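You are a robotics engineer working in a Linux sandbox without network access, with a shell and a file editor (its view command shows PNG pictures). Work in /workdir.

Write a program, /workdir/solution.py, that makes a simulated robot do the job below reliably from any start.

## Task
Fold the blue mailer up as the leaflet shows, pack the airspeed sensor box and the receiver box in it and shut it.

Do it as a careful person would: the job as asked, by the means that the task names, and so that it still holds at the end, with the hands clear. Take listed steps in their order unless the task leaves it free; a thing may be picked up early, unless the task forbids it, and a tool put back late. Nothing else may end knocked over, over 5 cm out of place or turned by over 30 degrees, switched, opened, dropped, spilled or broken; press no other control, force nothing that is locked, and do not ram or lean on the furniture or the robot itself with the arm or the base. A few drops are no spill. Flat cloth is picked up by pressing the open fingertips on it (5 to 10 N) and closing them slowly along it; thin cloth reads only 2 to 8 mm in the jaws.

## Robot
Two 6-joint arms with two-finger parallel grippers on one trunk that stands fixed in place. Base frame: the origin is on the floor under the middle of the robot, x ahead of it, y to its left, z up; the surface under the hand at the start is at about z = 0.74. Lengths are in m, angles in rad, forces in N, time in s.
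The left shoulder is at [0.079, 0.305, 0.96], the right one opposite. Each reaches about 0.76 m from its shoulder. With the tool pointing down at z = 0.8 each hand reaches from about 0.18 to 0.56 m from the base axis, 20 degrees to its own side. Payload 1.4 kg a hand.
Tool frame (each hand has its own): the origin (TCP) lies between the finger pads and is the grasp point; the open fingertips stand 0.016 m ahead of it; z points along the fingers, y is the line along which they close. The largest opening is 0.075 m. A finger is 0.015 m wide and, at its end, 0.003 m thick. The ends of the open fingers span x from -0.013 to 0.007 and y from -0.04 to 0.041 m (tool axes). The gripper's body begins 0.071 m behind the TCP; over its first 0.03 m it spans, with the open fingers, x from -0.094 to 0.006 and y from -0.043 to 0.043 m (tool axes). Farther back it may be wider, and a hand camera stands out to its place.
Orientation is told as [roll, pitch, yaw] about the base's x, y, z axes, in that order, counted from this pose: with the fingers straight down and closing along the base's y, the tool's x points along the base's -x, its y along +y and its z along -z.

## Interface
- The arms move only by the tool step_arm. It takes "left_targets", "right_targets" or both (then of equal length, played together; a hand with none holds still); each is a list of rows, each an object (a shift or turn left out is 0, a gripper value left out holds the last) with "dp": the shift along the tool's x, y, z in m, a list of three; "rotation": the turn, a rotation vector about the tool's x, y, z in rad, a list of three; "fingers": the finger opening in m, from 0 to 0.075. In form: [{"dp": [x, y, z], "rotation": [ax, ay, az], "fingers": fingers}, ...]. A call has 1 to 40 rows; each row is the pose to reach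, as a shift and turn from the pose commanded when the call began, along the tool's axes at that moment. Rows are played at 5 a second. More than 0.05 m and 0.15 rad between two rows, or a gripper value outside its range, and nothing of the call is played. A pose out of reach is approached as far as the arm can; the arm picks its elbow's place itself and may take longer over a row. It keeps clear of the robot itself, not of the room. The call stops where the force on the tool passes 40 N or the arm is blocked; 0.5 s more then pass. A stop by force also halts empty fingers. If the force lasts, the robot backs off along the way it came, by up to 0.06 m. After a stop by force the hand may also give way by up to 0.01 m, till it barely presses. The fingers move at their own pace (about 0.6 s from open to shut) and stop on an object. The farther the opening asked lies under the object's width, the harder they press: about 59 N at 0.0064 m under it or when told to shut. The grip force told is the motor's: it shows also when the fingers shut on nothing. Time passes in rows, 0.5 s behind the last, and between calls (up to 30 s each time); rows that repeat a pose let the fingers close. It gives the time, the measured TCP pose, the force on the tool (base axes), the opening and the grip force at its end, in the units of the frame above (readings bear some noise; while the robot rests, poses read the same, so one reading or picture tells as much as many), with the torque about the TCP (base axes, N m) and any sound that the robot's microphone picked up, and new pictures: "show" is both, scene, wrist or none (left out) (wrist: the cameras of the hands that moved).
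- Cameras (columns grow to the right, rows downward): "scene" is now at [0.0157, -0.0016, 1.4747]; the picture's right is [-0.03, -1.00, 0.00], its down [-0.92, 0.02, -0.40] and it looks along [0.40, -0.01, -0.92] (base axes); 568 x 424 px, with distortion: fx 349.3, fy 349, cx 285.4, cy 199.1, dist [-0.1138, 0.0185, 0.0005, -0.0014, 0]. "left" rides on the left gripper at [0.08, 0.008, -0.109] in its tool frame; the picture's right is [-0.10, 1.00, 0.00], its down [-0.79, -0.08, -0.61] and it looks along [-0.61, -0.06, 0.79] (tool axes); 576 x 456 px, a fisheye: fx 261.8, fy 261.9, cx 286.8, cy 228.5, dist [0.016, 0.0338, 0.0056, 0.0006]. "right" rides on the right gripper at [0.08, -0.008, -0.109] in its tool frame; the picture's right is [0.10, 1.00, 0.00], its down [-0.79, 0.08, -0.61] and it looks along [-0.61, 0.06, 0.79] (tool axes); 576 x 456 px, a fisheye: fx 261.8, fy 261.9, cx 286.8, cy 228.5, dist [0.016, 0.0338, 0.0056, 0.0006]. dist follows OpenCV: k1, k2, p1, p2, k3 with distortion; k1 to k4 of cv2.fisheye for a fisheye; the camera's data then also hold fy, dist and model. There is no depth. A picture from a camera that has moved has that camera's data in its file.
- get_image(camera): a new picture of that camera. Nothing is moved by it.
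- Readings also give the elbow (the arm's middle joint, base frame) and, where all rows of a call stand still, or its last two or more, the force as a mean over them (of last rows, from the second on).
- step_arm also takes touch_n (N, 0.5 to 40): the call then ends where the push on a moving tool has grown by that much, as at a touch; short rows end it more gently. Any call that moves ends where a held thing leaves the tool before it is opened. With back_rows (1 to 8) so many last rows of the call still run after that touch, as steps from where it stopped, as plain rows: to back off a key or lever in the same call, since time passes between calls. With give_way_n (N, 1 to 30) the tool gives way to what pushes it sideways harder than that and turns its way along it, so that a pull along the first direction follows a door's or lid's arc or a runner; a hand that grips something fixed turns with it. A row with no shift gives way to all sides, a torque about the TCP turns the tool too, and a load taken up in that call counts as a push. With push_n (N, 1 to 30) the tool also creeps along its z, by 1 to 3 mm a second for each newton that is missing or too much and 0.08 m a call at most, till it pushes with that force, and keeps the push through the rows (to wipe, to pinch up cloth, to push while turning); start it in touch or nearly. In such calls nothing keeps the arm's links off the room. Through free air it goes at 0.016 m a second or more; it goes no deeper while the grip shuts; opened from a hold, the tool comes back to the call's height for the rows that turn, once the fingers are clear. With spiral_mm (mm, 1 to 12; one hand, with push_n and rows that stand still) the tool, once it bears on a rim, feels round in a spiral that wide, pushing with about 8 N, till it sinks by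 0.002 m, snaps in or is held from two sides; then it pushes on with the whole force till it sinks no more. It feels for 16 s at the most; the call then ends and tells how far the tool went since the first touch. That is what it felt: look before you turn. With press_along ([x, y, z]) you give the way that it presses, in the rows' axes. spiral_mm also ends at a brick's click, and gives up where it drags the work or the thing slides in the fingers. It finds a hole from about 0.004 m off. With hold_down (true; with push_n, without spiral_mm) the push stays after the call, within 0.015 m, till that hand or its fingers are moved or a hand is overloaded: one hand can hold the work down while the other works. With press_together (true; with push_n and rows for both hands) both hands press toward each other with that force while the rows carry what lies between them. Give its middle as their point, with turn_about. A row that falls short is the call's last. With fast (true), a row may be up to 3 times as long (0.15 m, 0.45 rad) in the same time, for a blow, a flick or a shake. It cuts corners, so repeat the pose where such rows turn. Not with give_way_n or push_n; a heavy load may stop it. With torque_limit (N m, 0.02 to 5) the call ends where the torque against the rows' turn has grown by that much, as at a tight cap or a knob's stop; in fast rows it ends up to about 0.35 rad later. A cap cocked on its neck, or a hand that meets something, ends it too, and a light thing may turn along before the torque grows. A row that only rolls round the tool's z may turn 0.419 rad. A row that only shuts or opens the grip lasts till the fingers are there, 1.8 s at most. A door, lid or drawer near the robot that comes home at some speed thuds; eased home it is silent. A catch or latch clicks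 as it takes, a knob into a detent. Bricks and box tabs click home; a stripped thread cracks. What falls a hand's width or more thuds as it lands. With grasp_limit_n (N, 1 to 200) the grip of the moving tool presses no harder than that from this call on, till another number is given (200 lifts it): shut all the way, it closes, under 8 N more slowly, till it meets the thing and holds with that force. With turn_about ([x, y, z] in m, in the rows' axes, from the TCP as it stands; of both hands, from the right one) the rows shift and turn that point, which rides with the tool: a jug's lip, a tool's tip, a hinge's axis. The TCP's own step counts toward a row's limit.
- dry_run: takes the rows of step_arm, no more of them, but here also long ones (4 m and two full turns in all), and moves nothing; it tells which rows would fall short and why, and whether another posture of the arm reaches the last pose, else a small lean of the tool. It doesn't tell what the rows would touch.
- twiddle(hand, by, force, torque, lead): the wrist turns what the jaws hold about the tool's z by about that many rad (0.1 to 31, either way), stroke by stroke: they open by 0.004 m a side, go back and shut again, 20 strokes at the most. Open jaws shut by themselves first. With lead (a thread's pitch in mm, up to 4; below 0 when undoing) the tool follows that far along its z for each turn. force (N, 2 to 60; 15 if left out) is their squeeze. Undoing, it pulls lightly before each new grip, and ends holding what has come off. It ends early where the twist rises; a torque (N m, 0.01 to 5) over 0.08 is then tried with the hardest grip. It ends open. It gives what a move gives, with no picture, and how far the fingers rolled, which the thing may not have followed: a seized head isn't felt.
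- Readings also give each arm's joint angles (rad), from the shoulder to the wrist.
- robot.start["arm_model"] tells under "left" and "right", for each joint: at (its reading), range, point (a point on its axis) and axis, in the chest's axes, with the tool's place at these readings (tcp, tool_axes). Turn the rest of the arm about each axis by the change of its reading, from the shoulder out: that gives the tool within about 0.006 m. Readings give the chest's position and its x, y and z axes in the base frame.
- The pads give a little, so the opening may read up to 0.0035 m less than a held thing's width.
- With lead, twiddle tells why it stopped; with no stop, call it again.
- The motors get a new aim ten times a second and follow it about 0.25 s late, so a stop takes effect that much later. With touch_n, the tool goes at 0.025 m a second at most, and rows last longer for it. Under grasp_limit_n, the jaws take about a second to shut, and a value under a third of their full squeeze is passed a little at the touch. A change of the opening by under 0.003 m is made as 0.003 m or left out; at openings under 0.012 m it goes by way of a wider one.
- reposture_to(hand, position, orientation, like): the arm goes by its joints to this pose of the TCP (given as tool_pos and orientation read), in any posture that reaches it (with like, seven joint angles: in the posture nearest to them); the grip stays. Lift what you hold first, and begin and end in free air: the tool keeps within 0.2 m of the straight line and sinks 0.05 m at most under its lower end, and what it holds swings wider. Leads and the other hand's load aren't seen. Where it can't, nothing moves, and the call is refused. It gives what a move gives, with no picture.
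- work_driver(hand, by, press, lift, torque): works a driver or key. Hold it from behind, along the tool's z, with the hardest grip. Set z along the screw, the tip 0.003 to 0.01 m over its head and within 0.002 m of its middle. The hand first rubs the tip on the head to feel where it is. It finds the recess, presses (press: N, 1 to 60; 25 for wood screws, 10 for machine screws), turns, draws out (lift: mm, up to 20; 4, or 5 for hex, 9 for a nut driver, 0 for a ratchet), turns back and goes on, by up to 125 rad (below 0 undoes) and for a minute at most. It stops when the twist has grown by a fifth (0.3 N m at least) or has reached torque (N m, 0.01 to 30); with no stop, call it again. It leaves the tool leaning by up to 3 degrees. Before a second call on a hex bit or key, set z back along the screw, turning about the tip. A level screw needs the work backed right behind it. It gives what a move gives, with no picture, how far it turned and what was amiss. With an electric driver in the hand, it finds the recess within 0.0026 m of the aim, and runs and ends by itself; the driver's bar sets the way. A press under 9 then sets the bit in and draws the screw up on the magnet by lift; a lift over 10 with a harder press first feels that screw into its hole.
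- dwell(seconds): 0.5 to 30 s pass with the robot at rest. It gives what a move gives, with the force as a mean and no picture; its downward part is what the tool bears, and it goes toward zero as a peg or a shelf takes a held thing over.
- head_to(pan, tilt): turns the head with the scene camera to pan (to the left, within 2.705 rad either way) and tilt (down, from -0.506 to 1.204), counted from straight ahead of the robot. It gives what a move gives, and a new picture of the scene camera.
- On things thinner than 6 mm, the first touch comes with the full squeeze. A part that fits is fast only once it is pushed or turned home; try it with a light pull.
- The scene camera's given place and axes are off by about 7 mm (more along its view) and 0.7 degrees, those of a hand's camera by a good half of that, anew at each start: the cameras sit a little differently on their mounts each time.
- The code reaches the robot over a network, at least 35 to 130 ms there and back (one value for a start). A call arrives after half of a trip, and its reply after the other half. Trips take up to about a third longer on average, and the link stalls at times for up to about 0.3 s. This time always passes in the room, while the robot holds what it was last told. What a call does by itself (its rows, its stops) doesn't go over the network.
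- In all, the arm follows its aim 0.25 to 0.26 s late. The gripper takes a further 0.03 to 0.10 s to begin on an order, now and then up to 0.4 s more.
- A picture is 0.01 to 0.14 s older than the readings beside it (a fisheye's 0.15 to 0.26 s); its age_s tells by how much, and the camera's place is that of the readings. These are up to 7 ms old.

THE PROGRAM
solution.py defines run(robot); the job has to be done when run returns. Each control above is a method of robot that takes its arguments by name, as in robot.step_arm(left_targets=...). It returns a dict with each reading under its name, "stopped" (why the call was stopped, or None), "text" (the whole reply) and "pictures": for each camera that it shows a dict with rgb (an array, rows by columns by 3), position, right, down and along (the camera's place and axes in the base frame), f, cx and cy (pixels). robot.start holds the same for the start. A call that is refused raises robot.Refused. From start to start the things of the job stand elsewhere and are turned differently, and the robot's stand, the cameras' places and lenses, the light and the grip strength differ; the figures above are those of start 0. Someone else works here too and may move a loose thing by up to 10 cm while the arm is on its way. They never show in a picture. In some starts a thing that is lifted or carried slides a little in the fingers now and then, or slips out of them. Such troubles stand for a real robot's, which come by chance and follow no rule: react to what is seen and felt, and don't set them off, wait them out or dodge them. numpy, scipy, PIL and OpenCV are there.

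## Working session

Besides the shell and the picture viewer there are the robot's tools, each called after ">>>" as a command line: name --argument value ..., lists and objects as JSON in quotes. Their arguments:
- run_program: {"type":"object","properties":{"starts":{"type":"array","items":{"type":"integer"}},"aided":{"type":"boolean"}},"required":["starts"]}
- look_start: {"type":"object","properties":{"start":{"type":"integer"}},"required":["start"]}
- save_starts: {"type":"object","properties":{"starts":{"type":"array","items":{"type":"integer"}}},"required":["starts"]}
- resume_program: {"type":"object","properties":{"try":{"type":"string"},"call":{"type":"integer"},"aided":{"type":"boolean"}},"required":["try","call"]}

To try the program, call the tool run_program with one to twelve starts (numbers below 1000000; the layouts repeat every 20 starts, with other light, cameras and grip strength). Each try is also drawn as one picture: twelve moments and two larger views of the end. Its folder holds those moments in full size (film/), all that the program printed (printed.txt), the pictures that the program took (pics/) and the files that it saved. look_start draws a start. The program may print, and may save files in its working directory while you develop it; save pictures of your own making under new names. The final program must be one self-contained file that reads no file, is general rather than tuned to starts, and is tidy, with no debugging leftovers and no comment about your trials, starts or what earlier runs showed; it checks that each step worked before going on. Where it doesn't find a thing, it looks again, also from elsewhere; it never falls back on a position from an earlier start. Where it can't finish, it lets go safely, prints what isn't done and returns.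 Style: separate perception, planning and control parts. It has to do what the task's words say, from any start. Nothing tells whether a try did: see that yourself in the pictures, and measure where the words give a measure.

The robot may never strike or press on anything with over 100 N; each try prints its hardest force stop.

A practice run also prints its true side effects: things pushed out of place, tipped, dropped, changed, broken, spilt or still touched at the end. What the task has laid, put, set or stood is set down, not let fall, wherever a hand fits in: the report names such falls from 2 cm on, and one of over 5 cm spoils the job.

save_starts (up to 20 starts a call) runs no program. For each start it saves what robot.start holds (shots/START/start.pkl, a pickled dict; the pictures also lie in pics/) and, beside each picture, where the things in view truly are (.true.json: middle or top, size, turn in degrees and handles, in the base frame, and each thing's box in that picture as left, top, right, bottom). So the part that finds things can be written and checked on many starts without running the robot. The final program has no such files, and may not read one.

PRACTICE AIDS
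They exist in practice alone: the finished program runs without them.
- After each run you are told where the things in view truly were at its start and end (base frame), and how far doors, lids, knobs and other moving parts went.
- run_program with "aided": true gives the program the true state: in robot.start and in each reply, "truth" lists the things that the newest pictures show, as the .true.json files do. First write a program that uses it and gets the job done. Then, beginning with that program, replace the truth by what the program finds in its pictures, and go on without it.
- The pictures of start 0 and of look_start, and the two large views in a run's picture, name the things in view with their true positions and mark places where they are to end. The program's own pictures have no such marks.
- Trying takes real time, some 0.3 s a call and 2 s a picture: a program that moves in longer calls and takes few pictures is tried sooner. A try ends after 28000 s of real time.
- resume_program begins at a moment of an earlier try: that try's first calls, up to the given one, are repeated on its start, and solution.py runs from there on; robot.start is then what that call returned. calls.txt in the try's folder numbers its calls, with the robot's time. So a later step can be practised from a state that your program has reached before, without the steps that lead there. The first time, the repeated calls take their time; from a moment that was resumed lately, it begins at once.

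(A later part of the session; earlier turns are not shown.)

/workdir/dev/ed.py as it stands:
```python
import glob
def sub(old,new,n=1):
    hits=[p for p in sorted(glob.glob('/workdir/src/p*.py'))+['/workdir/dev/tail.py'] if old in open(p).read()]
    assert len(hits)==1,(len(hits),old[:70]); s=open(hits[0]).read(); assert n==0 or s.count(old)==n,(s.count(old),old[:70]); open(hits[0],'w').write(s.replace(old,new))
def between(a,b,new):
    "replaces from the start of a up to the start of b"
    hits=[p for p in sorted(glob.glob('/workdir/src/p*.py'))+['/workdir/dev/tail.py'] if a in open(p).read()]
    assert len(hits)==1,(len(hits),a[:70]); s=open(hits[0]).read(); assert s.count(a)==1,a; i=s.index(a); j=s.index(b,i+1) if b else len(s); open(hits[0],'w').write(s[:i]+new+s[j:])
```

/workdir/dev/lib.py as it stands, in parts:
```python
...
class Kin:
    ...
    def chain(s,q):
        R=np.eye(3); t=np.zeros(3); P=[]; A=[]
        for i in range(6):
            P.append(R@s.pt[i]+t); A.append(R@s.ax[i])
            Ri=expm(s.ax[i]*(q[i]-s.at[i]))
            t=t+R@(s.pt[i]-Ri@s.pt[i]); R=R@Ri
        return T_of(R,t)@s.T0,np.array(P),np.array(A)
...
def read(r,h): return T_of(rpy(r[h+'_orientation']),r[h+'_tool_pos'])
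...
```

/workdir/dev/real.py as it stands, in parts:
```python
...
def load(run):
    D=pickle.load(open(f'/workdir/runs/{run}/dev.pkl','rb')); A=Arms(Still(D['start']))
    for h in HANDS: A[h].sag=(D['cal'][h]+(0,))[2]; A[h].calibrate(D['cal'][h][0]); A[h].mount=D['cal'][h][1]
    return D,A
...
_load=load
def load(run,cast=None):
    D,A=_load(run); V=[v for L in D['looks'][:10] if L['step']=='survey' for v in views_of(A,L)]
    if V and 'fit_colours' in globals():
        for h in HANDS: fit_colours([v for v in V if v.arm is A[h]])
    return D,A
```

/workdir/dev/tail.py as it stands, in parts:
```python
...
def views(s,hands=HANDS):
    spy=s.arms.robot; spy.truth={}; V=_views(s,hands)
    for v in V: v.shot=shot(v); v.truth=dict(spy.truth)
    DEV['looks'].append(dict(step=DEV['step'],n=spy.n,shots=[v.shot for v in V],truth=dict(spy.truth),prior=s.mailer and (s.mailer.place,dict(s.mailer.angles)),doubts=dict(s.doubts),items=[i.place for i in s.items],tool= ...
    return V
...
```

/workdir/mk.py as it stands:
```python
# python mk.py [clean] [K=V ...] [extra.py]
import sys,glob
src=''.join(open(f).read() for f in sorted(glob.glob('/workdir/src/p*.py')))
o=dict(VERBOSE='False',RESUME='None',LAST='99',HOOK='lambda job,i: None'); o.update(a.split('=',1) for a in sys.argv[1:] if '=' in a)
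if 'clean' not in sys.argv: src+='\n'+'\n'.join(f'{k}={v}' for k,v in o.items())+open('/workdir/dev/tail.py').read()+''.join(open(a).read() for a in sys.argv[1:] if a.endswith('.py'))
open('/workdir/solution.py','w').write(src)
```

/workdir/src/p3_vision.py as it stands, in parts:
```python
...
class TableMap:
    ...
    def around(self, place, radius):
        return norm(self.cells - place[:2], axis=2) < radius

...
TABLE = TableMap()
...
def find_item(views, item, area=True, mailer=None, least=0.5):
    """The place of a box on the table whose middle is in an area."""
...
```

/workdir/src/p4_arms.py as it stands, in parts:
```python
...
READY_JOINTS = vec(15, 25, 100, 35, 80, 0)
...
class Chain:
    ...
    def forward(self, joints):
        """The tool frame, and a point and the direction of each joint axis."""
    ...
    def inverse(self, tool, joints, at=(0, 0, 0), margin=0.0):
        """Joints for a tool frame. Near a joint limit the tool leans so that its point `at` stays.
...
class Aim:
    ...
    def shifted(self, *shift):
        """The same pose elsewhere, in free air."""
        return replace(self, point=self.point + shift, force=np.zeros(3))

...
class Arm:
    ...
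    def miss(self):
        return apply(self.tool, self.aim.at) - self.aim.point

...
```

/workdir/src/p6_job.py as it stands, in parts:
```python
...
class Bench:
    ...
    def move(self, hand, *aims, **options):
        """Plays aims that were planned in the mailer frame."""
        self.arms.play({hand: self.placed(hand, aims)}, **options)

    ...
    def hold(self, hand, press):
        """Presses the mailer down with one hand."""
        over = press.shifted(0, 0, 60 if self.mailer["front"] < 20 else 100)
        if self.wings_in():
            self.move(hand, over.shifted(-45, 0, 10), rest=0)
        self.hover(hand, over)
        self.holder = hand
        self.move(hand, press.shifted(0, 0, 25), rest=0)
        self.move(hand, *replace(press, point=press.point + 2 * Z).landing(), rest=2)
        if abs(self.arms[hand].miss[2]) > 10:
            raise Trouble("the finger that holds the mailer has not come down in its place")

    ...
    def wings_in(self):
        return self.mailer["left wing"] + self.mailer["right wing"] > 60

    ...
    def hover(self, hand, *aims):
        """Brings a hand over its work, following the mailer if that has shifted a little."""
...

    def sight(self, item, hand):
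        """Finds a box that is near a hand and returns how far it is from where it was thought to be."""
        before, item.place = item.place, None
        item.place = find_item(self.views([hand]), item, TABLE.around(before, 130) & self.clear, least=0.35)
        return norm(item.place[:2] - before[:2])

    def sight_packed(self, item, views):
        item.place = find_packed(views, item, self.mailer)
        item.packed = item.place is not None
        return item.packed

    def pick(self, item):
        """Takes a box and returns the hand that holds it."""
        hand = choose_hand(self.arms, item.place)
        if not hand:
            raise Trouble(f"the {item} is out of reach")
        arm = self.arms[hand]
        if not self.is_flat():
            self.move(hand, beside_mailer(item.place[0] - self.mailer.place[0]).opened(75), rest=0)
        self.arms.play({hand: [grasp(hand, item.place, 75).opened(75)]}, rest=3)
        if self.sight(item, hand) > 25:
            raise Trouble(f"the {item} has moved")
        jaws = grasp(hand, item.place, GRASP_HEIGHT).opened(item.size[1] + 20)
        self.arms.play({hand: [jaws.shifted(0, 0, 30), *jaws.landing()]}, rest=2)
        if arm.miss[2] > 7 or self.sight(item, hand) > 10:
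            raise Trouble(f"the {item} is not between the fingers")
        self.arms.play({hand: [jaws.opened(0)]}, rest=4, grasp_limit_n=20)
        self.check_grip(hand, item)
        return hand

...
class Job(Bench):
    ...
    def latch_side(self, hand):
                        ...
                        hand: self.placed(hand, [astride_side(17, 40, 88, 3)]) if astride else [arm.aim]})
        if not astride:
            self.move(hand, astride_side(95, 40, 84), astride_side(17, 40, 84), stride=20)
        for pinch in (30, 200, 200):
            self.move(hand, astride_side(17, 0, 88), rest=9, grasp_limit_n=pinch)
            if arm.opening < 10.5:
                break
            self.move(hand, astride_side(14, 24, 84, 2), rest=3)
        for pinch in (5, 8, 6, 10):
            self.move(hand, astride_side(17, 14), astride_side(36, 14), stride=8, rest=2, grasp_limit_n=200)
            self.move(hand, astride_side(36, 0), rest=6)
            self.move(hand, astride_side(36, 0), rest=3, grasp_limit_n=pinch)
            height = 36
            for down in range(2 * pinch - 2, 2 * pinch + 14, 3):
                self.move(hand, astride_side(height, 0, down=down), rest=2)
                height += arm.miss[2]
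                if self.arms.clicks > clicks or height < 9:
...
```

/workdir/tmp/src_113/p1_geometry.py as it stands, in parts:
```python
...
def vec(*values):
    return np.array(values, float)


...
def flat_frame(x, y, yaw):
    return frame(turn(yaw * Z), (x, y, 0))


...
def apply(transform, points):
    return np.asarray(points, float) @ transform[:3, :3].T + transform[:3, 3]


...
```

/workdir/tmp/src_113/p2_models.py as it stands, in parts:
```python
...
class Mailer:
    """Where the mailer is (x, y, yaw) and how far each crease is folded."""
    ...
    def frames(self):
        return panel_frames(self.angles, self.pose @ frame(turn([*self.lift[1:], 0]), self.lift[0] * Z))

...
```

View /workdir/tmp/a.png

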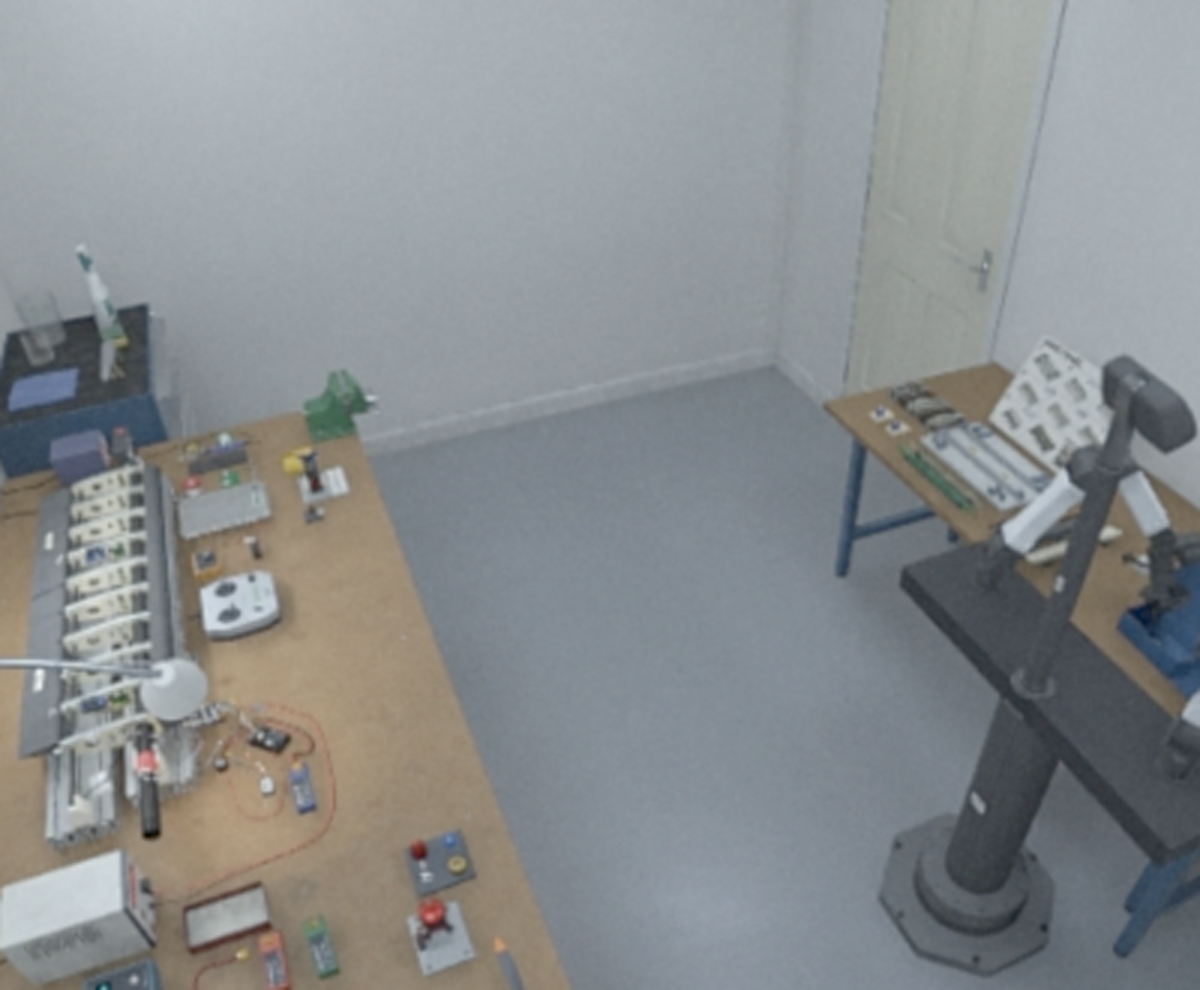

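```bash
cd /workdir; cat > tmp/t19.py <<'E'
import sys; exec(open('/workdir/dev/real.py').read())
np.set_printoptions(precision=0)
D,A=_load('115_start67'); arm=A['left']
j=np.degrees([0.515,0.508,1.946,0.321,1.276,-1.058]); T,P,X_=arm.chain.forward(j)
M=Mailer(vec(411,35,-3),dict(back=87.4,lid=4.7))
def rel(M,T,P,X_):
    F=inv(M.frames['tuck']); # x along the flap (288 = its end), z towards the robot
    return apply(F,P[3:]), X_[3:]@F[:3,:3].T
print('tool',T[:3,3],'pts',P.round(0).tolist()); print('axes',X_.round(2).tolist())
print('in tool frame',apply(inv(T),P[3:]).round(0).tolist())
print('BLOCKED',rel(M,T,P,X_)[0].round(0).tolist())
for run in sys.argv[1:]:
  for d in sorted(glob.glob(f'/workdir/runs/{run}*')):
    D,A=_load(os.path.basename(d)); K={}; pl=None; seen=set(); o=[]
    for t in D['trace']:
        K.update(t['ang']); pl=t['place'] if t['place'] is not None else pl
        for h,v in t['hands'].items():
            if v[2][2]<-19 and t['step'] not in seen and t['step'][:9] in('fold_side','fold_ears','straighte'):
                seen.add(t['step']); c=A[h].chain; jj=c.inverse(v[6],READY_JOINTS)[0]; T,P,X_=c.forward(jj)
                r=rel(Mailer(pl,{k:K.get(k,0) for k in('back','lid','tuck')}),T,P,X_)[0]
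                if t['step'][:9]=='fold_side': o.append(f"{t['step'][10]} y{pl[1]:.0f} a{pl[2]:.0f} B+L{K['back']+K.get('lid',0):.0f} {r[0]}{r[1]}")
    print(d[-11:],' | '.join(o))
E
python tmp/t19.py 115 113_start5
```

```text
tool [421.  84.  62.] pts [[63.0, 295.0, 176.0], [81.0, 285.0, 217.0], [191.0, 223.0, 448.0], [367.0, 124.0, 298.0], [422.0, 93.0, 242.0], [395.0, 97.0, 197.0]]
axes [[0.0, 0.0, -1.0], [0.49, 0.87, 0.0], [0.49, 0.87, 0.0], [0.49, 0.87, 0.0], [0.82, -0.46, 0.35], [-0.15, 0.41, 0.9]]
in tool frame [[-62.0, -9.0, -237.0], [-62.0, 35.0, -166.0], [-44.0, -0.0, -131.0]]
BLOCKED [[357.0, 86.0, 100.0], [299.0, 59.0, 46.0], [255.0, 61.0, 75.0]]
15_start107 l y18 a4 B+L82 [291. -88. 139.][241. -56.  80.] | r y20 a3 B+L87 [303.  92. 121.][249.  56.  68.]
115_start67 l y18 a4 B+L82 [291. -88. 138.][242. -57.  79.] | r y19 a4 B+L87 [301.  91. 123.][248.  53.  70.]
115_start71 l y-91 a3 B+L82 [295. -84. 138.][242. -64.  76.] | r y-89 a2 B+L87 [299.  97. 121.][249.  49.  75.]
115_start87 l y18 a5 B+L82 [292. -89. 138.][242. -58.  78.] | r y21 a4 B+L87 [302.  91. 122.][249.  53.  69.]
113_start50 l y-37 a3 B+L83 [294. -87. 140.][244. -58.  79.] | r y-34 a2 B+L87 [302.  97. 124.][250.  54.  73.]
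113_start51 l y-13 a-0 B+L82 [293. -91. 141.][245. -56.  82.] | r y-6 a-2 B+L87 [299.  90. 123.][246.  55.  68.]
113_start52 l y-54 a2 B+L82 [295. -85. 138.][243. -62.  76.] | r y-52 a2 B+L87 [301.  93. 120.][249.  49.  71.]
113_start53 l y-46 a4 B+L82 [295. -86. 138.][243. -62.  76.] | r y-40 a3 B+L86 [301.  96. 122.][250.  51.  73.]
113_start54 l y19 a4 B+L82 [292. -88. 140.][243. -55.  80.] | r y20 a3 B+L87 [304.  92. 122.][251.  56.  68.]
113_start55 l y16 a2 B+L82 [293. -90. 141.][244. -56.  82.] | r y22 a0 B+L86 [300.  89. 124.][247.  56.  68.]
113_start56 l y63 a3 B+L82 [290. -91. 143.][242. -54.  85.] | r y67 a1 B+L86 [300.  86. 124.][246.  57.  67.]
113_start57 l y-96 a4 B+L83 [299. -82. 134.][244. -69.  72.] | r y-91 a4 B+L87 [301.  99. 117.][250.  49.  73.]
113_start58 l y-46 a4 B+L83 [295. -84. 137.][243. -61.  75.] | r y-44 a4 B+L87 [303.  96. 117.][251.  51.  69.]
113_start59 l y18 a3 B+L82 [292. -91. 142.][243. -56.  83.] | r y21 a2 B+L87 [303.  91. 121.][249.  55.  67.]
```

```bash
cd /workdir; cat > solution.py <<'E'
def run(robot):
    s=robot.start
    print(s['left_tool_pos'],s['left_orientation'])
    T={}
    for c in ('left','right'):
        T.update({t['name']:t for t in robot.get_image(camera=c)['truth']})
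    print([(n[12:],t.get('now')) for n,t in T.items() if 'mailer' in n]); print(T.get('blue mailer'))
E
```

```text
(no output)
```

>>> resume_program --try "114_start67" --call 300 --aided true

```text
start 67: the program ran to its end; ended at 675 s after 2 calls; force stops 0; side effects: none; picture: runs/117_start67/film.png
truly, at the start (base frame, m): blue mailer middle [0.422, 0.048, 0.741], turned -83.0 degrees; airspeed sensor box middle [0.621, 0.273, 0.749], turned 85.0 degrees; blue mailer inside top [0.426, 0.048, 0.743], turned -83.0 degrees; receiver box middle [0.667, -0.115, 0.749], turned 167.0 degrees; clamp bar middle [0.437, -0.515, 0.746], turned -90.0 degrees; battery pack middle [0.457, -0.365, 0.75], turned -86.0 degrees; leading edge strip middle [0.467, 0.475, 0.765], turned 0.0 degrees; spruce stringer middle [0.467, 0.522, 0.758], turned 0.0 degrees; trailing edge strip middle [0.467, 0.412, 0.76], turned 0.0 degrees; strip holder middle [0.467, 0.48, 0.75], turned -90.0 degrees; carbon tube middle [0.467, 0.562, 0.759], turned 0.0 degrees; peg strip middle [0.437, -0.665, 0.749], turned -90.0 degrees; blue mailer left inner wall middle [0.399, 0.241, 0.741], turned to 0.0 degrees (shut 90.0, open 0.0); autopilot middle [0.562, -0.365, 0.748], turned -180.0 degrees; blue mailer left wall top middle [0.403, 0.207, 0.741], turned to 0.0 degrees (shut 90.0, open 0.0); blue mailer left front ear middle [0.322, 0.152, 0.741], turned to -0.0 degrees (shut 90.0, open 0.0)
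truly, at the end (base frame, m): blue mailer middle [0.411, 0.035, 0.741], turned -93.0 degrees; airspeed sensor box middle [0.609, 0.272, 0.749], turned 0.0 degrees; blue mailer inside top [0.415, 0.035, 0.743], turned -93.0 degrees; receiver box middle [0.648, -0.213, 0.749], turned 178.0 degrees; blue mailer left wall top middle [0.416, 0.125, 0.805], turned to 79.1 degrees (shut 90.0, open 0.0); blue mailer left lid wing middle [0.473, 0.137, 0.86], turned to 5.0 degrees (shut 90.0, open 0.0); blue mailer lid middle [0.47, 0.032, 0.859], turned to 3.3 degrees (shut 90.0, open 0.0); blue mailer left inner wall middle [0.416, 0.121, 0.775], turned to 100.1 degrees (shut 90.0, open 0.0); blue mailer left outer wall middle [0.416, 0.128, 0.773], turned to 89.6 degrees (shut 90.0, open 0.0); blue mailer back wall middle [0.469, 0.032, 0.773], turned to 87.4 degrees (shut 90.0, open 0.0); blue mailer tuck flap middle [0.469, 0.032, 0.942], turned to -0.1 degrees (shut 90.0, open 0.0); blue mailer front wall middle [0.354, 0.038, 0.773], turned to 87.7 degrees (shut 90.0, open 0.0); blue mailer right front ear middle [0.373, -0.058, 0.773], turned to 79.9 degrees (shut 90.0, open 0.0); blue mailer right lid wing middle [0.464, -0.073, 0.86], turned to 0.1 degrees (shut 90.0, open 0.0); blue mailer right back ear middle [0.44, -0.056, 0.773], turned to 91.7 degrees (shut 90.0, open 0.0); blue mailer right inner wall middle [0.401, -0.159, 0.742], turned to 0.2 degrees (shut 90.0, open 0.0)
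truly, parts that move: blue mailer left inner wall turns from 90 (shut) to 0 (open) degrees: 0 at the start, 0 to 111.2 on the way, 100.1 at the end; blue mailer left wall top turns from 90 (shut) to 0 (open) degrees: 0 at the start, 0 to 82 on the way, 79.1 at the end; blue mailer left front ear turns from 90 (shut) to 0 (open) degrees: -0 at the start, -11.4 to 162.1 on the way, 89.5 at the end; blue mailer left outer wall turns from 90 (shut) to 0 (open) degrees: -0 at the start, -0 to 91.2 on the way, 89.6 at the end; blue mailer right front ear turns from 90 (shut) to 0 (open) degrees: -0 at the start, -11.4 to 161.6 on the way, 79.9 at the end; blue mailer right inner wall turns from 90 (shut) to 0 (open) degrees: 0 at the start, 0 to 1.9 on the way, 0.2 at the end; blue mailer front wall turns from 90 (shut) to 0 (open) degrees: 0 at the start, 0 to 140.4 on the way, 87.7 at the end; blue mailer right wall top turns from 90 (shut) to 0 (open) degrees: 0 at the start, -0.1 to 1.2 on the way, 0.3 at the end
[0.415, 0.0861, 0.8582] [0.185, -0.419, -1.667]
[('', None), ('inside', None), ('left wall top', 79.1), ('left lid wing', 5.0), ('lid', 3.3), ('left inner wall', 100.1), ('left outer wall', 89.6), ('left back ear', 89.5), ('left front ear', 89.5), ('back wall', 87.4), ('tuck flap', -0.1), ('front wall', 87.7), ('right front ear', 79.9), ('right lid wing', 0.1)]
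{'name': 'blue mailer', 'centre': [0.411, 0.035, 0.741], 'size': [0.186, 0.113, 0.003], 'yaw': -93.0, 'tilt': 0, 'foot_top_z': [0.74, 0.743]}
```

```bash
cd /workdir; python mk.py clean; python dev/tr.py 115_start67 233 280 | cut -c1-190; sed -n 206,300p runs/114_start67/calls.txt | awk '{printf "%s:%s:%s ",$1,$2,substr($4,1,1)}'
```

```text
-- fold_side left
234 t563 r[423 -27 103] m[1 -1 0] w0 |   B=84
236 t564 r[423 -26 28] m[-1 -1 -1] w0 |   
237 t567 r[423 -26 5] m[-6 -6 -5] f[0 0 -22] w0 |   
239 t571 l[389 252 30] m[1 -0 -0] w50 |   
241 t573 l[391 240 0] m[-0 -6 -1] f[1 -10 -4] w51 g4 |   
242 t578 l[389 256 78] m[-0 0 -0] w50 |   lI=14
244 t579 r[423 -26 5] m[-3 -2 -2] f[0 0 -13] w0 |   
245 t582 l[395 254 8] m[-1 0 -1] w0 |   
246 t585 l[398 207 53] m[-2 -1 -3] f[0 -0 1] w0 |   lI=24 lP=8 lO=16
247 t587 l[387 97 109] m[1 -0 1] f[0 -1 -0] w70 |   lP=10 lI=27 lO=82
248 t588 l[389 74 93] m[1 0 -1] f[0 -1 -1] w60 |   lP=16 lI=37 lFE=100 lO=91 lBE=100
249 t590 l[390 68 75] m[1 -3 4] f[0 -1 -1] w55 |   lP=38 lI=39 lBE=101
250 t591 l[389 70 58] m[1 -3 3] f[0 -1 -2] w46 |   lP=61 lI=42
251 t593 l[389 77 44] m[2 -5 4] f[0 -1 -2] w36 |   lP=84 lFE=96 lBE=96
252 t594 l[388 85 36] m[2 -5 4] f[0 -1 -2] w27 g2 |   lFE=95 lP=86 lI=61 lBE=95
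253 t596 l[387 97 17] m[2 -3 -1] f[0 0 -3] w26 |   lFE=91 lI=74 lO=90 lP=88 lBE=91
254 t599 r[422 -24 25] m[-0 -0 -1] w0 l[387 103 17] m[0 -4 -5] f[0 0 -3] F[-0 1 -1] w40 | (412 27 3.3)  lFE=89 lI=64 lO=88 rFE=96 lP=87 lBE=89
255 t601 l[387 103 17] m[-2 0 -3] w9 g36 | (412 18 3.9)  lO=90 lI=110 lP=70
256 t603 l[387 105 36] m[-1 -0 -2] w14 | (411 22 3.6) tilt7 lI=105 rFE=94 rO=2
257 t605 l[387 105 36] m[-3 2 -2] w8 g59 | (409 21 3.5) tilt7 lI=112 lP=68 rFE=87 rO=1
258 t607 l[387 105 36] m[-3 3 -2] w9 g6 |  tilt7 
259 t609 l[387 105 36] m[-9 5 -11] f[0 0 -8] F[0 -0 -4] w9 g7 | (404 24 3.9) tilt7 lI=110 lP=70
260 t610 l[387 105 25] m[-12 6 -11] f[0 0 -11] F[1 -0 -8] w9 g8 | (404 25 3.5)  lI=109 lP=71
261 t612 l[387 105 14] m[-12 6 -10] f[0 0 -14] F[1 -0 -11] w9 g7 |   lI=103 lP=77
262 t613 l[387 105 9] m[-5 3 -2] w9 g8 | (410 22 3.4) tilt1 
263 t615 l[387 105 36] m[0 0 -1] w14 | (410 21 3.5)  lI=102
264 t618 l[387 105 36] m[0 0 -0] w9 g58 | (411 20 3.6)  lI=103
265 t619 l[387 105 36] m[1 0 -0] w9 g10 |   
266 t621 l[387 105 36] m[-2 2 -3] f[0 0 -14] w9 g10 |   lP=78 lI=102
267 t622 l[387 105 33] m[-2 1 -5] f[0 0 -17] F[-0 0 -15] w9 g10 |   lI=100 lP=80
268 t624 l[387 105 28] m[-5 0 -15] f[0 0 -20] F[-1 1 -14] w9 g10 | (410 20 4.1)  B=87 F=88
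269 t626 l[387 105 13] m[-1 0 2] w9 g10 |   
270 t627 l[387 105 13] m[-1 0 2] w30 |   lI=99
271 t629 l[387 105 95] m[0 0 -0] w30 |   
272 t632 l[331 176 140] m[-2 -0 -2] w74 |   
273 t633 r[422 -24 130] m[0 -0 0] w0 |   
274 t636 l[331 176 140] m[-2 -0 -2] w74 r[357 -153 140] m[-1 -1 -1] w75 |   B=86
275 t639 l[450 211 142] m[1 0 1] w74 r[481 -168 142] m[1 -1 1] w75 |   B=88
278 t642 l[331 176 140] m[1 -0 -1] w74 r[357 -153 140] m[0 0 -1] w75 |   B=86
206:502.9:d 207:505.5:s 208:506.9:s 209:509.5:s 210:512.7:s 211:515.5:s 212:518.5:s 213:518.6:g 214:518.7:g 215:521.7:s 216:521.8:g 217:521.9:g 218:526.1:s 219:526.2:g 220:527.4:s 221:530.8:s 222:530.9:g 223:533.0:s 224:537.4:s 225:542.2:s 226:544.0:s 227:546.5:s 228:549.8:s 229:552.6:s 230:555.6:s 231:555.6:g 232:555.7:g 233:558.7:s 234:558.8:g 235:558.9:g 236:562.2:s 237:562.3:g 238:563.6:s 239:567.0:s 240:567.0:g 241:570.3:s 242:570.4:g 243:573.0:s 244:577.4:s 245:577.5:g 246:579.0:s 247:581.6:s 248:584.4:s 249:586.6:s 250:587.6:s 251:589.5:s 252:590.7:s 253:592.4:s 254:593.4:s 255:596.5:s 256:598.9:s 257:601.7:s 258:603.5:s 259:605.5:s 260:606.9:s 261:608.5:s 262:609.9:s 263:611.3:s 264:613.1:s 265:615.1:s 266:617.2:s 267:618.6:s 268:620.6:s 269:622.1:s 270:623.5:s 271:624.9:s 272:627.2:s 273:629.2:s 274:631.4:s 275:632.8:s 276:634.6:s 277:636.5:s 278:637.9:s 279:639.3:s 280:641.5:s 281:643.5:s 282:645.7:s 283:647.1:s 284:649.5:s 285:650.8:s 286:652.2:s 287:654.8:s 288:656.5:s 289:657.9:s 290:660.6:s 291:662.4:s 292:665.2:s 293:668.2:s 294:668.3:g 295:668.4:g 296:671.4:s 297:671.5:g 298:671.6:g 299:675.0:s 300:675.1:g 
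```

```bash
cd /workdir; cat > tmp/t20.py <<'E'
import pickle,sys,glob,numpy as np
for run in sys.argv[1:]:
  for d in sorted(glob.glob(f'/workdir/runs/{run}*')):
    D=pickle.load(open(d+'/dev.pkl','rb')); line=d[-11:].replace('start','')
    for h in ('left','right'):
        K={}; out=[]; T=D['trace']; prev=None
        for i,t in enumerate(T):
            K.update(t['ang'])
            if t['step']!='fold_side '+h or h not in t['hands']: continue
            v=t['hands'][h]; st=f"{K.get(h+' top',0):.0f}/{K.get(h+' inner',0):.0f}"+(f"t{t['tilt']:.0f}" if t['tilt'] else '')
            z=v[0][2]; f=v[2][2]
            if abs(z-17)<.1 and abs(f)<.1 and v[3]<13 and (v[4] or 0)>15: out.append(f"sq {st}")
            if abs(z-36)<.1 and abs(f)<.1 and 12.5<v[3]<16: out.append(f"up {st} m{v[1][2]:.0f}")
            if f<-7 and v[3]<11: 
                if prev!=i-1: out.append('P')
                out[-1]=f"P{-f:.0f}>{st}"; prev=i
        line+=f" || {h[0]}: "+' '.join(out)
    print(line)
E
python tmp/t20.py 108 113 115
```

```text
108_27 || l: sq 70/110t1 up 70/105t6 m-2 P14>80/101 || r: sq 71/109t1 up 70/109 m-0 P11>80/100
108_29 || l: sq 70/110t1 up 70/105t6 m-2 P14>79/101 up 78/101 m-1 P17>80/100 || r: sq 72/108 up 79/100 m-1 P8>80/100
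108_36 || l: sq 70/110 up 70/109 m-1 P17>80/100 || r: sq 74/106t1 up 80/100 m0 P8>80/100
108_39 || l: sq 71/109t1 up 70/109 m-1 P11>81/100 || r: sq 72/108t1 up 79/100 m-0 P8>80/100
108_40 || l: sq 70/110t1 up 70/105t6 m-2 P11>76/104 up 76/103 m-2 P14>80/100 || r: sq 73/107 up 79/100 m1 P8>80/100
108_41 || l: sq 71/110t1 up 70/109 m0 P14>80/100 || r: sq 73/107t1 up 80/100 m1 P8>80/100
108_42 || l: sq 70/110t1 up 70/109 m0 P14>80/100 || r: sq 73/107t1 up 79/100 m-1 P8>80/100
108_43 || l: sq 70/110t1 up 70/109 m-2 P11>80/100 || r: sq 73/108 up 79/100 m-1 P11>80/100
108_44 || l: sq 70/110 up 70/106t6 m-2 P14>78/102 up 78/102 m1 P14>81/100 || r: sq 74/107t1 up 79/100 m-1 P8>80/100
108_45 || l: sq 71/109t1 up 70/109 m0 P11>80/100 || r: sq 74/107t1 up 79/100 m-2 P8>80/100
108_46 || l: sq 71/109t1 up 70/109 m-1 P17>80/100 || r: sq 73/107 up 80/100 m-1 P8>80/100
108_47 || l: sq 74/107 up 74/105 m-0 P11>80/100 || r: sq 74/107 up 78/101 m-1 P8>80/100
113_48 || l: sq 70/110 up 71/104t6 m-2 P14>80/101 || r: sq 74/107 up 78/101 m-0 P8>80/100
113_49 || l: sq 70/110t1 up 70/105t6 m-2 P14>79/101 up 78/101 m-2 P14>80/100 || r: sq 73/107 up 79/100 m-1 P8>80/100
113_50 || l: sq 71/109t1 up 70/109 m0 P14>80/100 || r: sq 74/107 up 80/100 m-1 P8>80/100
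113_51 || l: sq 71/110t1 up 70/105t6 m-1 P14>80/100 || r: sq 71/110 up 70/109 m-0 P11>81/99
113_52 || l: sq 71/109t1 up 70/109 m-0 P11>80/100 || r: sq 73/107 up 79/100 m-1 P8>80/100
113_53 || l: sq 70/110 up 70/105t6 m-3 P14>80/101 || r: sq 73/107 up 79/100 m-0 P8>80/100
113_54 || l: sq 72/108t1 up 70/109 m-1 P11>80/100 || r: sq 74/106t1 up 80/100 m0 P8>80/100
113_55 || l: sq 70/110t1 up 70/105t6 m-1 P14>80/101 || r: sq 74/106 up 79/100 m-1 P8>80/100
113_56 || l: sq 70/110t1 up 70/105t7 m-1 P14>74/106 up 74/106 m-2 P20>80/100 || r: sq 74/106t1 up 79/100 m0 P8>80/101
113_57 || l: sq 72/108t1 up 71/102 m-0 P23>70/110 up 72/102t3 m-1 P29>80/101 || r: sq 74/107t1 up 79/100 m1 P8>80/100
113_58 || l: sq 70/110t1 up 70/109 m-2 P11>80/100 || r: sq 71/109 up 70/109 m-1 P11>81/100
113_59 || l: sq 70/110 up 70/105t6 m-1 P14>79/101 up 78/101 m-1 P17>80/100 || r: sq 72/108 up 70/109 m-3 P11>80/100
15_107 || l: sq 70/110t1 up 70/109 m1 P11>80/100 || r: sq 73/107 up 79/100 m-0 P8>80/100
115_67 || l: sq 70/110 up 70/105t7 m-2 P14>77/103 up 77/102 m-1 P20>80/100 || r: sq 74/106 up 79/100 m0 P8>80/100
115_71 || l: sq 70/110t1 up 70/105t6 m-3 P11>77/103 up 78/102 m-2 P14>81/100 || r: sq 73/107t1 up 79/100 m-0 P8>80/100
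115_87 || l: sq 70/110t1 up 70/105t7 m-2 P14>77/103 up 77/102 m-1 P17>80/100 || r: sq 74/107 up 80/100 m-3 P8>81/100
```

```bash
cd /workdir; python - <<'E'
import sys; sys.path.insert(0,'/workdir/dev')
from ed import *
between('''        """Presses the mailer down with one hand."""''','''        self.move(hand, *replace(press, point=press.point + 2 * Z)''','''        """Presses the mailer down with one hand, whose wrist comes down well before the standing lid's edge."""
        over = press.shifted(-15, 0, 60 if self.mailer["front"] < 20 else 100)
        if self.wings_in():
            self.move(hand, over.shifted(-30, 0, 10), rest=0)
        self.hover(hand, over)
        self.holder = hand
        self.move(hand, press.shifted(-15, 0, 28), press.shifted(0, 0, 22), rest=0)
''')
between('''    def sight(self, item, hand):''','''    def sight_packed(''','''    def sight(self, item, hand):
        """Finds a box near a hand and returns how far it is, along and across, from where it was thought to be."""
        before, item.place = item.place, None
        item.place = find_item(self.views([hand]), item, TABLE.around(before, 130) & self.clear, least=0.35)
        return abs(apply(inv(flat_frame(*before)), [*item.place[:2], 0])[:2])

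''')
sub('''        if self.sight(item, hand) > 25:''','''        if norm(self.sight(item, hand)) > 25:''')
sub('''        if arm.miss[2] > 7 or self.sight(item, hand) > 10:''','''        if arm.miss[2] > 7 or any(self.sight(item, hand) > (17, 10)):''')
sub('''for pinch in (5, 8, 6, 10):''','''for pinch in (5, 8, 6, 10, 5, 8):''')
E
python mk.py; sed -n 1,60p dev/mock3.py | cut -c1-220
```

```text
# python dev/mock3.py y0 [x0]: plays all steps after the survey on ideal arms; reports reach, chest and hand gaps
import sys; sys.path.insert(0,'/workdir/dev')
import geo,numpy as np
exec(open('/workdir/dev/real.py').read())
def M(T): T=T.copy(); T[:3,3]=T[:3,3]/1000+[0,0,.74]; return T
st=pickle.load(open('/workdir/shots/9/start.pkl','rb'))
class R:
    start=st; Refused=RuntimeError
def mock(y0,x0=None,steps=None):
    job=Job(R()); A=job.arms; W={}
    def play(paths,stride=30,rest=1,holding=False,**k):
        plans={h:A[h].plan(a,stride) for h,a in paths.items()}; n=max(map(len,plans.values())); W['t']=W.get('t',0)+.2*(n+rest)+.6
        for i in range(n-1,-1,-1):
            rows=[plans[h][min(i,len(plans[h])-1)] if h in plans else A[h].last for h in HANDS]; T=[A[h].chain.forward(r.joints)[0] for h,r in zip(HANDS,rows)]
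            for h,r,t in zip(HANDS,rows,T):
                if h in plans:
                    W['lean']=max(W.get('lean',(0,)),(round(norm(turn_vector(t[:3,:3].T@r.aim.attitude))),h[0]))
                    W['elbow']=min(W.get('elbow',(180,)),(round(r.joints[2]),h[0]))
                    if t[0,3]<330: W['chest']=min(W.get('chest',(99,)),(geo.chest(M(t),r.aim.opening/1000),h[0]))
            for key,U in (('gap',T),('cgap',[r.command for r in rows])):
                if norm(U[0][:3,3]-U[1][:3,3])<260: W[key]=min(W.get(key,(99,)),geo.handgap(M(U[0]),rows[0].aim.opening/1000,M(U[1]),rows[1].aim.opening/1000),geo.handgap(M(U[1]),rows[1].aim.opening/1000,M(U[0]),rows[0].
        for h,p in plans.items():
            A[h].last=p[-1]; A[h].joints=p[-1].joints; A[h].opening=max(p[-1].aim.opening,W.get('w',2.2))
    A.play=play; A.wait=lambda s:W.update(t=W['t']+s)
    def look(*a,**k): job.doubts={}; return 0
    job.look=look; job.views=lambda *a:[]; job.sight=lambda *a:0; job.sight_packed=lambda i,v:vars(i).update(packed=True,place=job.mailer.place+[0,27,0]); globals()['has_left']=lambda *a:False; job.better_spot=lambda i:N
    job.flat_place=vec(268,y0,5); job.work_place=vec(x0 or WORK_X,y0,0); job.mailer=Mailer(job.flat_place); job.withdraw(*HANDS)
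    job.items[0].place=vec(545,y0+215,0); job.items[1].place=vec(510,y0-200,90); total=0
    for i in range(40):
        if steps: f,*a=steps(job,i) or [None]
        else: f,*a=next(job.open_steps(),[None])
        if not f: break
        W.clear(); e=''
        if f.__name__=='pack': W['w']=a[0].size[1]
        try: f(*a); job.take_stock()
        except Trouble as t: print(y0,f.__name__,a,t); break
        total+=W.pop('t',0); W.pop('w',0)
        o={k:v for k,v in W.items() if (k=='lean' and v[0]>3) or (k=='elbow' and v[0]<50) or (k=='chest' and v[0]<10) or ('gap' in k and v[0]<35)}
        if o or e: print(y0,i,f.__name__,a if f.__name__!='pack' else '',o,e)
    print('time',round(total))
if len(sys.argv)>1:
  for y in sys.argv[1].split(','): mock(float(y),float(sys.argv[2]) if len(sys.argv)>2 else None)
```

```bash
cd /workdir; ls; ls src dev tmp | head -120; wc -l src/*
```

```text
dev
mk.py
pics
runs
shots
solution.py
src
start0
tmp
dev:
__pycache__
cam.py
chk.py
ed.py
ev.py
geo.py
gripview.py
h.py
kcal.py
lib.py
mock.py
mock2.py
mock3.py
mock4.py
mos.py
moved.py
ops.py
opt.py
outl.py
pics.py
real.py
seq.py
show.py
st.py
stiff.py
tail.py
tips.py
tr.py
wr.py

src:
p1_geometry.py
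p2_models.py
p3_vision.py
p4_arms.py
p5_plans.py
p6_job.py

tmp:
R.npy
a.png
b.png
c.png
c1.py
c2.py
c3.py
cal.pkl
cal9.pkl
cams.pkl
clean.py
e1.py
e2.py
e3.py
e4.py
e5.py
e6.py
e7.py
e8.py
e9.py
ev.pkl
exp1.py
ik.py
lam.py
lk.py
log.pkl
m0.png
m1.png
mean.png
o.txt
o1.txt
o2.txt
q.py
q2.py
sh.py
sol_114.py
src_087
src_113
states.pkl
t.py
t1.py
t10.py
t11.py
t12.py
t13.py
t14.py
t15.py
t16.py
t17.py
t18.py
t19.py
t2.py
t20.py
t21.py
t22.py
t23.py
t3.py
t4.py
t5.py
t6.py
t7.py
t8.py
t9.py
unused.py
x.py
x1.py
z.py
    98 src/p1_geometry.py
   174 src/p2_models.py
   401 src/p3_vision.py
   321 src/p4_arms.py
   370 src/p5_plans.py
   739 src/p6_job.py
  2103 total
```

```bash
cd /workdir; cat dev/mock3.py; cat mk.py
```

```text
# python dev/mock3.py y0 [x0]: plays all steps after the survey on ideal arms; reports reach, chest and hand gaps
import sys; sys.path.insert(0,'/workdir/dev')
import geo,numpy as np
exec(open('/workdir/dev/real.py').read())
def M(T): T=T.copy(); T[:3,3]=T[:3,3]/1000+[0,0,.74]; return T
st=pickle.load(open('/workdir/shots/9/start.pkl','rb'))
class R:
    start=st; Refused=RuntimeError
def mock(y0,x0=None,steps=None):
    job=Job(R()); A=job.arms; W={}
    def play(paths,stride=30,rest=1,holding=False,**k):
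        plans={h:A[h].plan(a,stride) for h,a in paths.items()}; n=max(map(len,plans.values())); W['t']=W.get('t',0)+.2*(n+rest)+.6
        for i in range(n-1,-1,-1):
            rows=[plans[h][min(i,len(plans[h])-1)] if h in plans else A[h].last for h in HANDS]; T=[A[h].chain.forward(r.joints)[0] for h,r in zip(HANDS,rows)]
            for h,r,t in zip(HANDS,rows,T):
                if h in plans:
                    W['lean']=max(W.get('lean',(0,)),(round(norm(turn_vector(t[:3,:3].T@r.aim.attitude))),h[0]))
                    W['elbow']=min(W.get('elbow',(180,)),(round(r.joints[2]),h[0]))
                    if t[0,3]<330: W['chest']=min(W.get('chest',(99,)),(geo.chest(M(t),r.aim.opening/1000),h[0]))
            for key,U in (('gap',T),('cgap',[r.command for r in rows])):
                if norm(U[0][:3,3]-U[1][:3,3])<260: W[key]=min(W.get(key,(99,)),geo.handgap(M(U[0]),rows[0].aim.opening/1000,M(U[1]),rows[1].aim.opening/1000),geo.handgap(M(U[1]),rows[1].aim.opening/1000,M(U[0]),rows[0].aim.opening/1000))
        for h,p in plans.items():
            A[h].last=p[-1]; A[h].joints=p[-1].joints; A[h].opening=max(p[-1].aim.opening,W.get('w',2.2))
    A.play=play; A.wait=lambda s:W.update(t=W['t']+s)
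    def look(*a,**k): job.doubts={}; return 0
    job.look=look; job.views=lambda *a:[]; job.sight=lambda *a:0; job.sight_packed=lambda i,v:vars(i).update(packed=True,place=job.mailer.place+[0,27,0]); globals()['has_left']=lambda *a:False; job.better_spot=lambda i:None; L=job.latch_side; job.latch_side=lambda h:L(h) or True
    job.flat_place=vec(268,y0,5); job.work_place=vec(x0 or WORK_X,y0,0); job.mailer=Mailer(job.flat_place); job.withdraw(*HANDS)
    job.items[0].place=vec(545,y0+215,0); job.items[1].place=vec(510,y0-200,90); total=0
    for i in range(40):
        if steps: f,*a=steps(job,i) or [None]
        else: f,*a=next(job.open_steps(),[None])
        if not f: break
        W.clear(); e=''
        if f.__name__=='pack': W['w']=a[0].size[1]
        try: f(*a); job.take_stock()
        except Trouble as t: print(y0,f.__name__,a,t); break
        total+=W.pop('t',0); W.pop('w',0)
        o={k:v for k,v in W.items() if (k=='lean' and v[0]>3) or (k=='elbow' and v[0]<50) or (k=='chest' and v[0]<10) or ('gap' in k and v[0]<35)}
        if o or e: print(y0,i,f.__name__,a if f.__name__!='pack' else '',o,e)
    print('time',round(total))
if len(sys.argv)>1:
  for y in sys.argv[1].split(','): mock(float(y),float(sys.argv[2]) if len(sys.argv)>2 else None)
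# python mk.py [clean] [K=V ...] [extra.py]
import sys,glob
src=''.join(open(f).read() for f in sorted(glob.glob('/workdir/src/p*.py')))
o=dict(VERBOSE='False',RESUME='None',LAST='99',HOOK='lambda job,i: None'); o.update(a.split('=',1) for a in sys.argv[1:] if '=' in a)
if 'clean' not in sys.argv: src+='\n'+'\n'.join(f'{k}={v}' for k,v in o.items())+open('/workdir/dev/tail.py').read()+''.join(open(a).read() for a in sys.argv[1:] if a.endswith('.py'))
open('/workdir/solution.py','w').write(src)
```

```bash
cd /workdir; sed -i 's/job.sight=lambda \*a:0;/job.sight=lambda *a:np.zeros(2);/' dev/mock3.py; python mk.py; time python dev/mock3.py -100,0,66
```

```text
-100.0 0 pry_wing [] {'elbow': (49, 'l'), 'gap': (22, 'root-', 'root-'), 'cgap': (31, 'root-', 'body')} 
-100.0 2 fold_front_wall [] {'gap': (18, 'fin-', 'root-')} 
-100.0 6 fold_side ['left'] {'gap': (19, 'body', 'root+'), 'cgap': (28, 'body', 'root-')} 
-100.0 7 fold_side ['right'] {'gap': (19, 'body', 'root-'), 'cgap': (28, 'body', 'root+')} 
-100.0 8 fold_wing ['left'] {'gap': (17, 'tip+', 'body')} 
-100.0 9 fold_wing ['right'] {'gap': (17, 'tip-', 'body')} 
-100.0 12 fold_tuck [] {'lean': (9, 'r')} 
time 999
0.0 0 pry_wing [] {'gap': (22, 'root-', 'root-')} 
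0.0 2 fold_front_wall [] {'gap': (18, 'fin-', 'root-')} 
0.0 6 fold_side ['left'] {'gap': (19, 'body', 'root+'), 'cgap': (28, 'body', 'root-')} 
0.0 7 fold_side ['right'] {'gap': (19, 'body', 'root-'), 'cgap': (28, 'body', 'root+')} 
0.0 8 fold_wing ['left'] {'gap': (17, 'tip+', 'body')} 
0.0 9 fold_wing ['right'] {'gap': (17, 'tip-', 'body')} 
0.0 12 fold_tuck [] {'lean': (9, 'l')} 
0.0 13 shut_lid [] {'elbow': (49, 'l')} 
time 999
66.0 0 pry_wing [] {'gap': (22, 'root-', 'root-')} 
66.0 1 fold_back_wall [] {'lean': (7, 'l')} 
66.0 2 fold_front_wall [] {'gap': (18, 'fin-', 'root-'), 'cgap': (33, 'tip+', 'root-')} 
66.0 5 straighten_walls ['left'] {'elbow': (49, 'l')} 
66.0 6 fold_side ['left'] {'gap': (19, 'body', 'root+'), 'cgap': (28, 'body', 'root-')} 
66.0 7 fold_side ['right'] {'gap': (19, 'body', 'root-'), 'cgap': (28, 'body', 'root+')} 
66.0 8 fold_wing ['left'] {'gap': (17, 'tip+', 'body')} 
66.0 9 fold_wing ['right'] {'gap': (17, 'tip-', 'body')} 
66.0 12 fold_tuck [] {'lean': (10, 'l')} 
time 999
real	2m9.465s
user	2m8.559s
sys	0m0.919s
```

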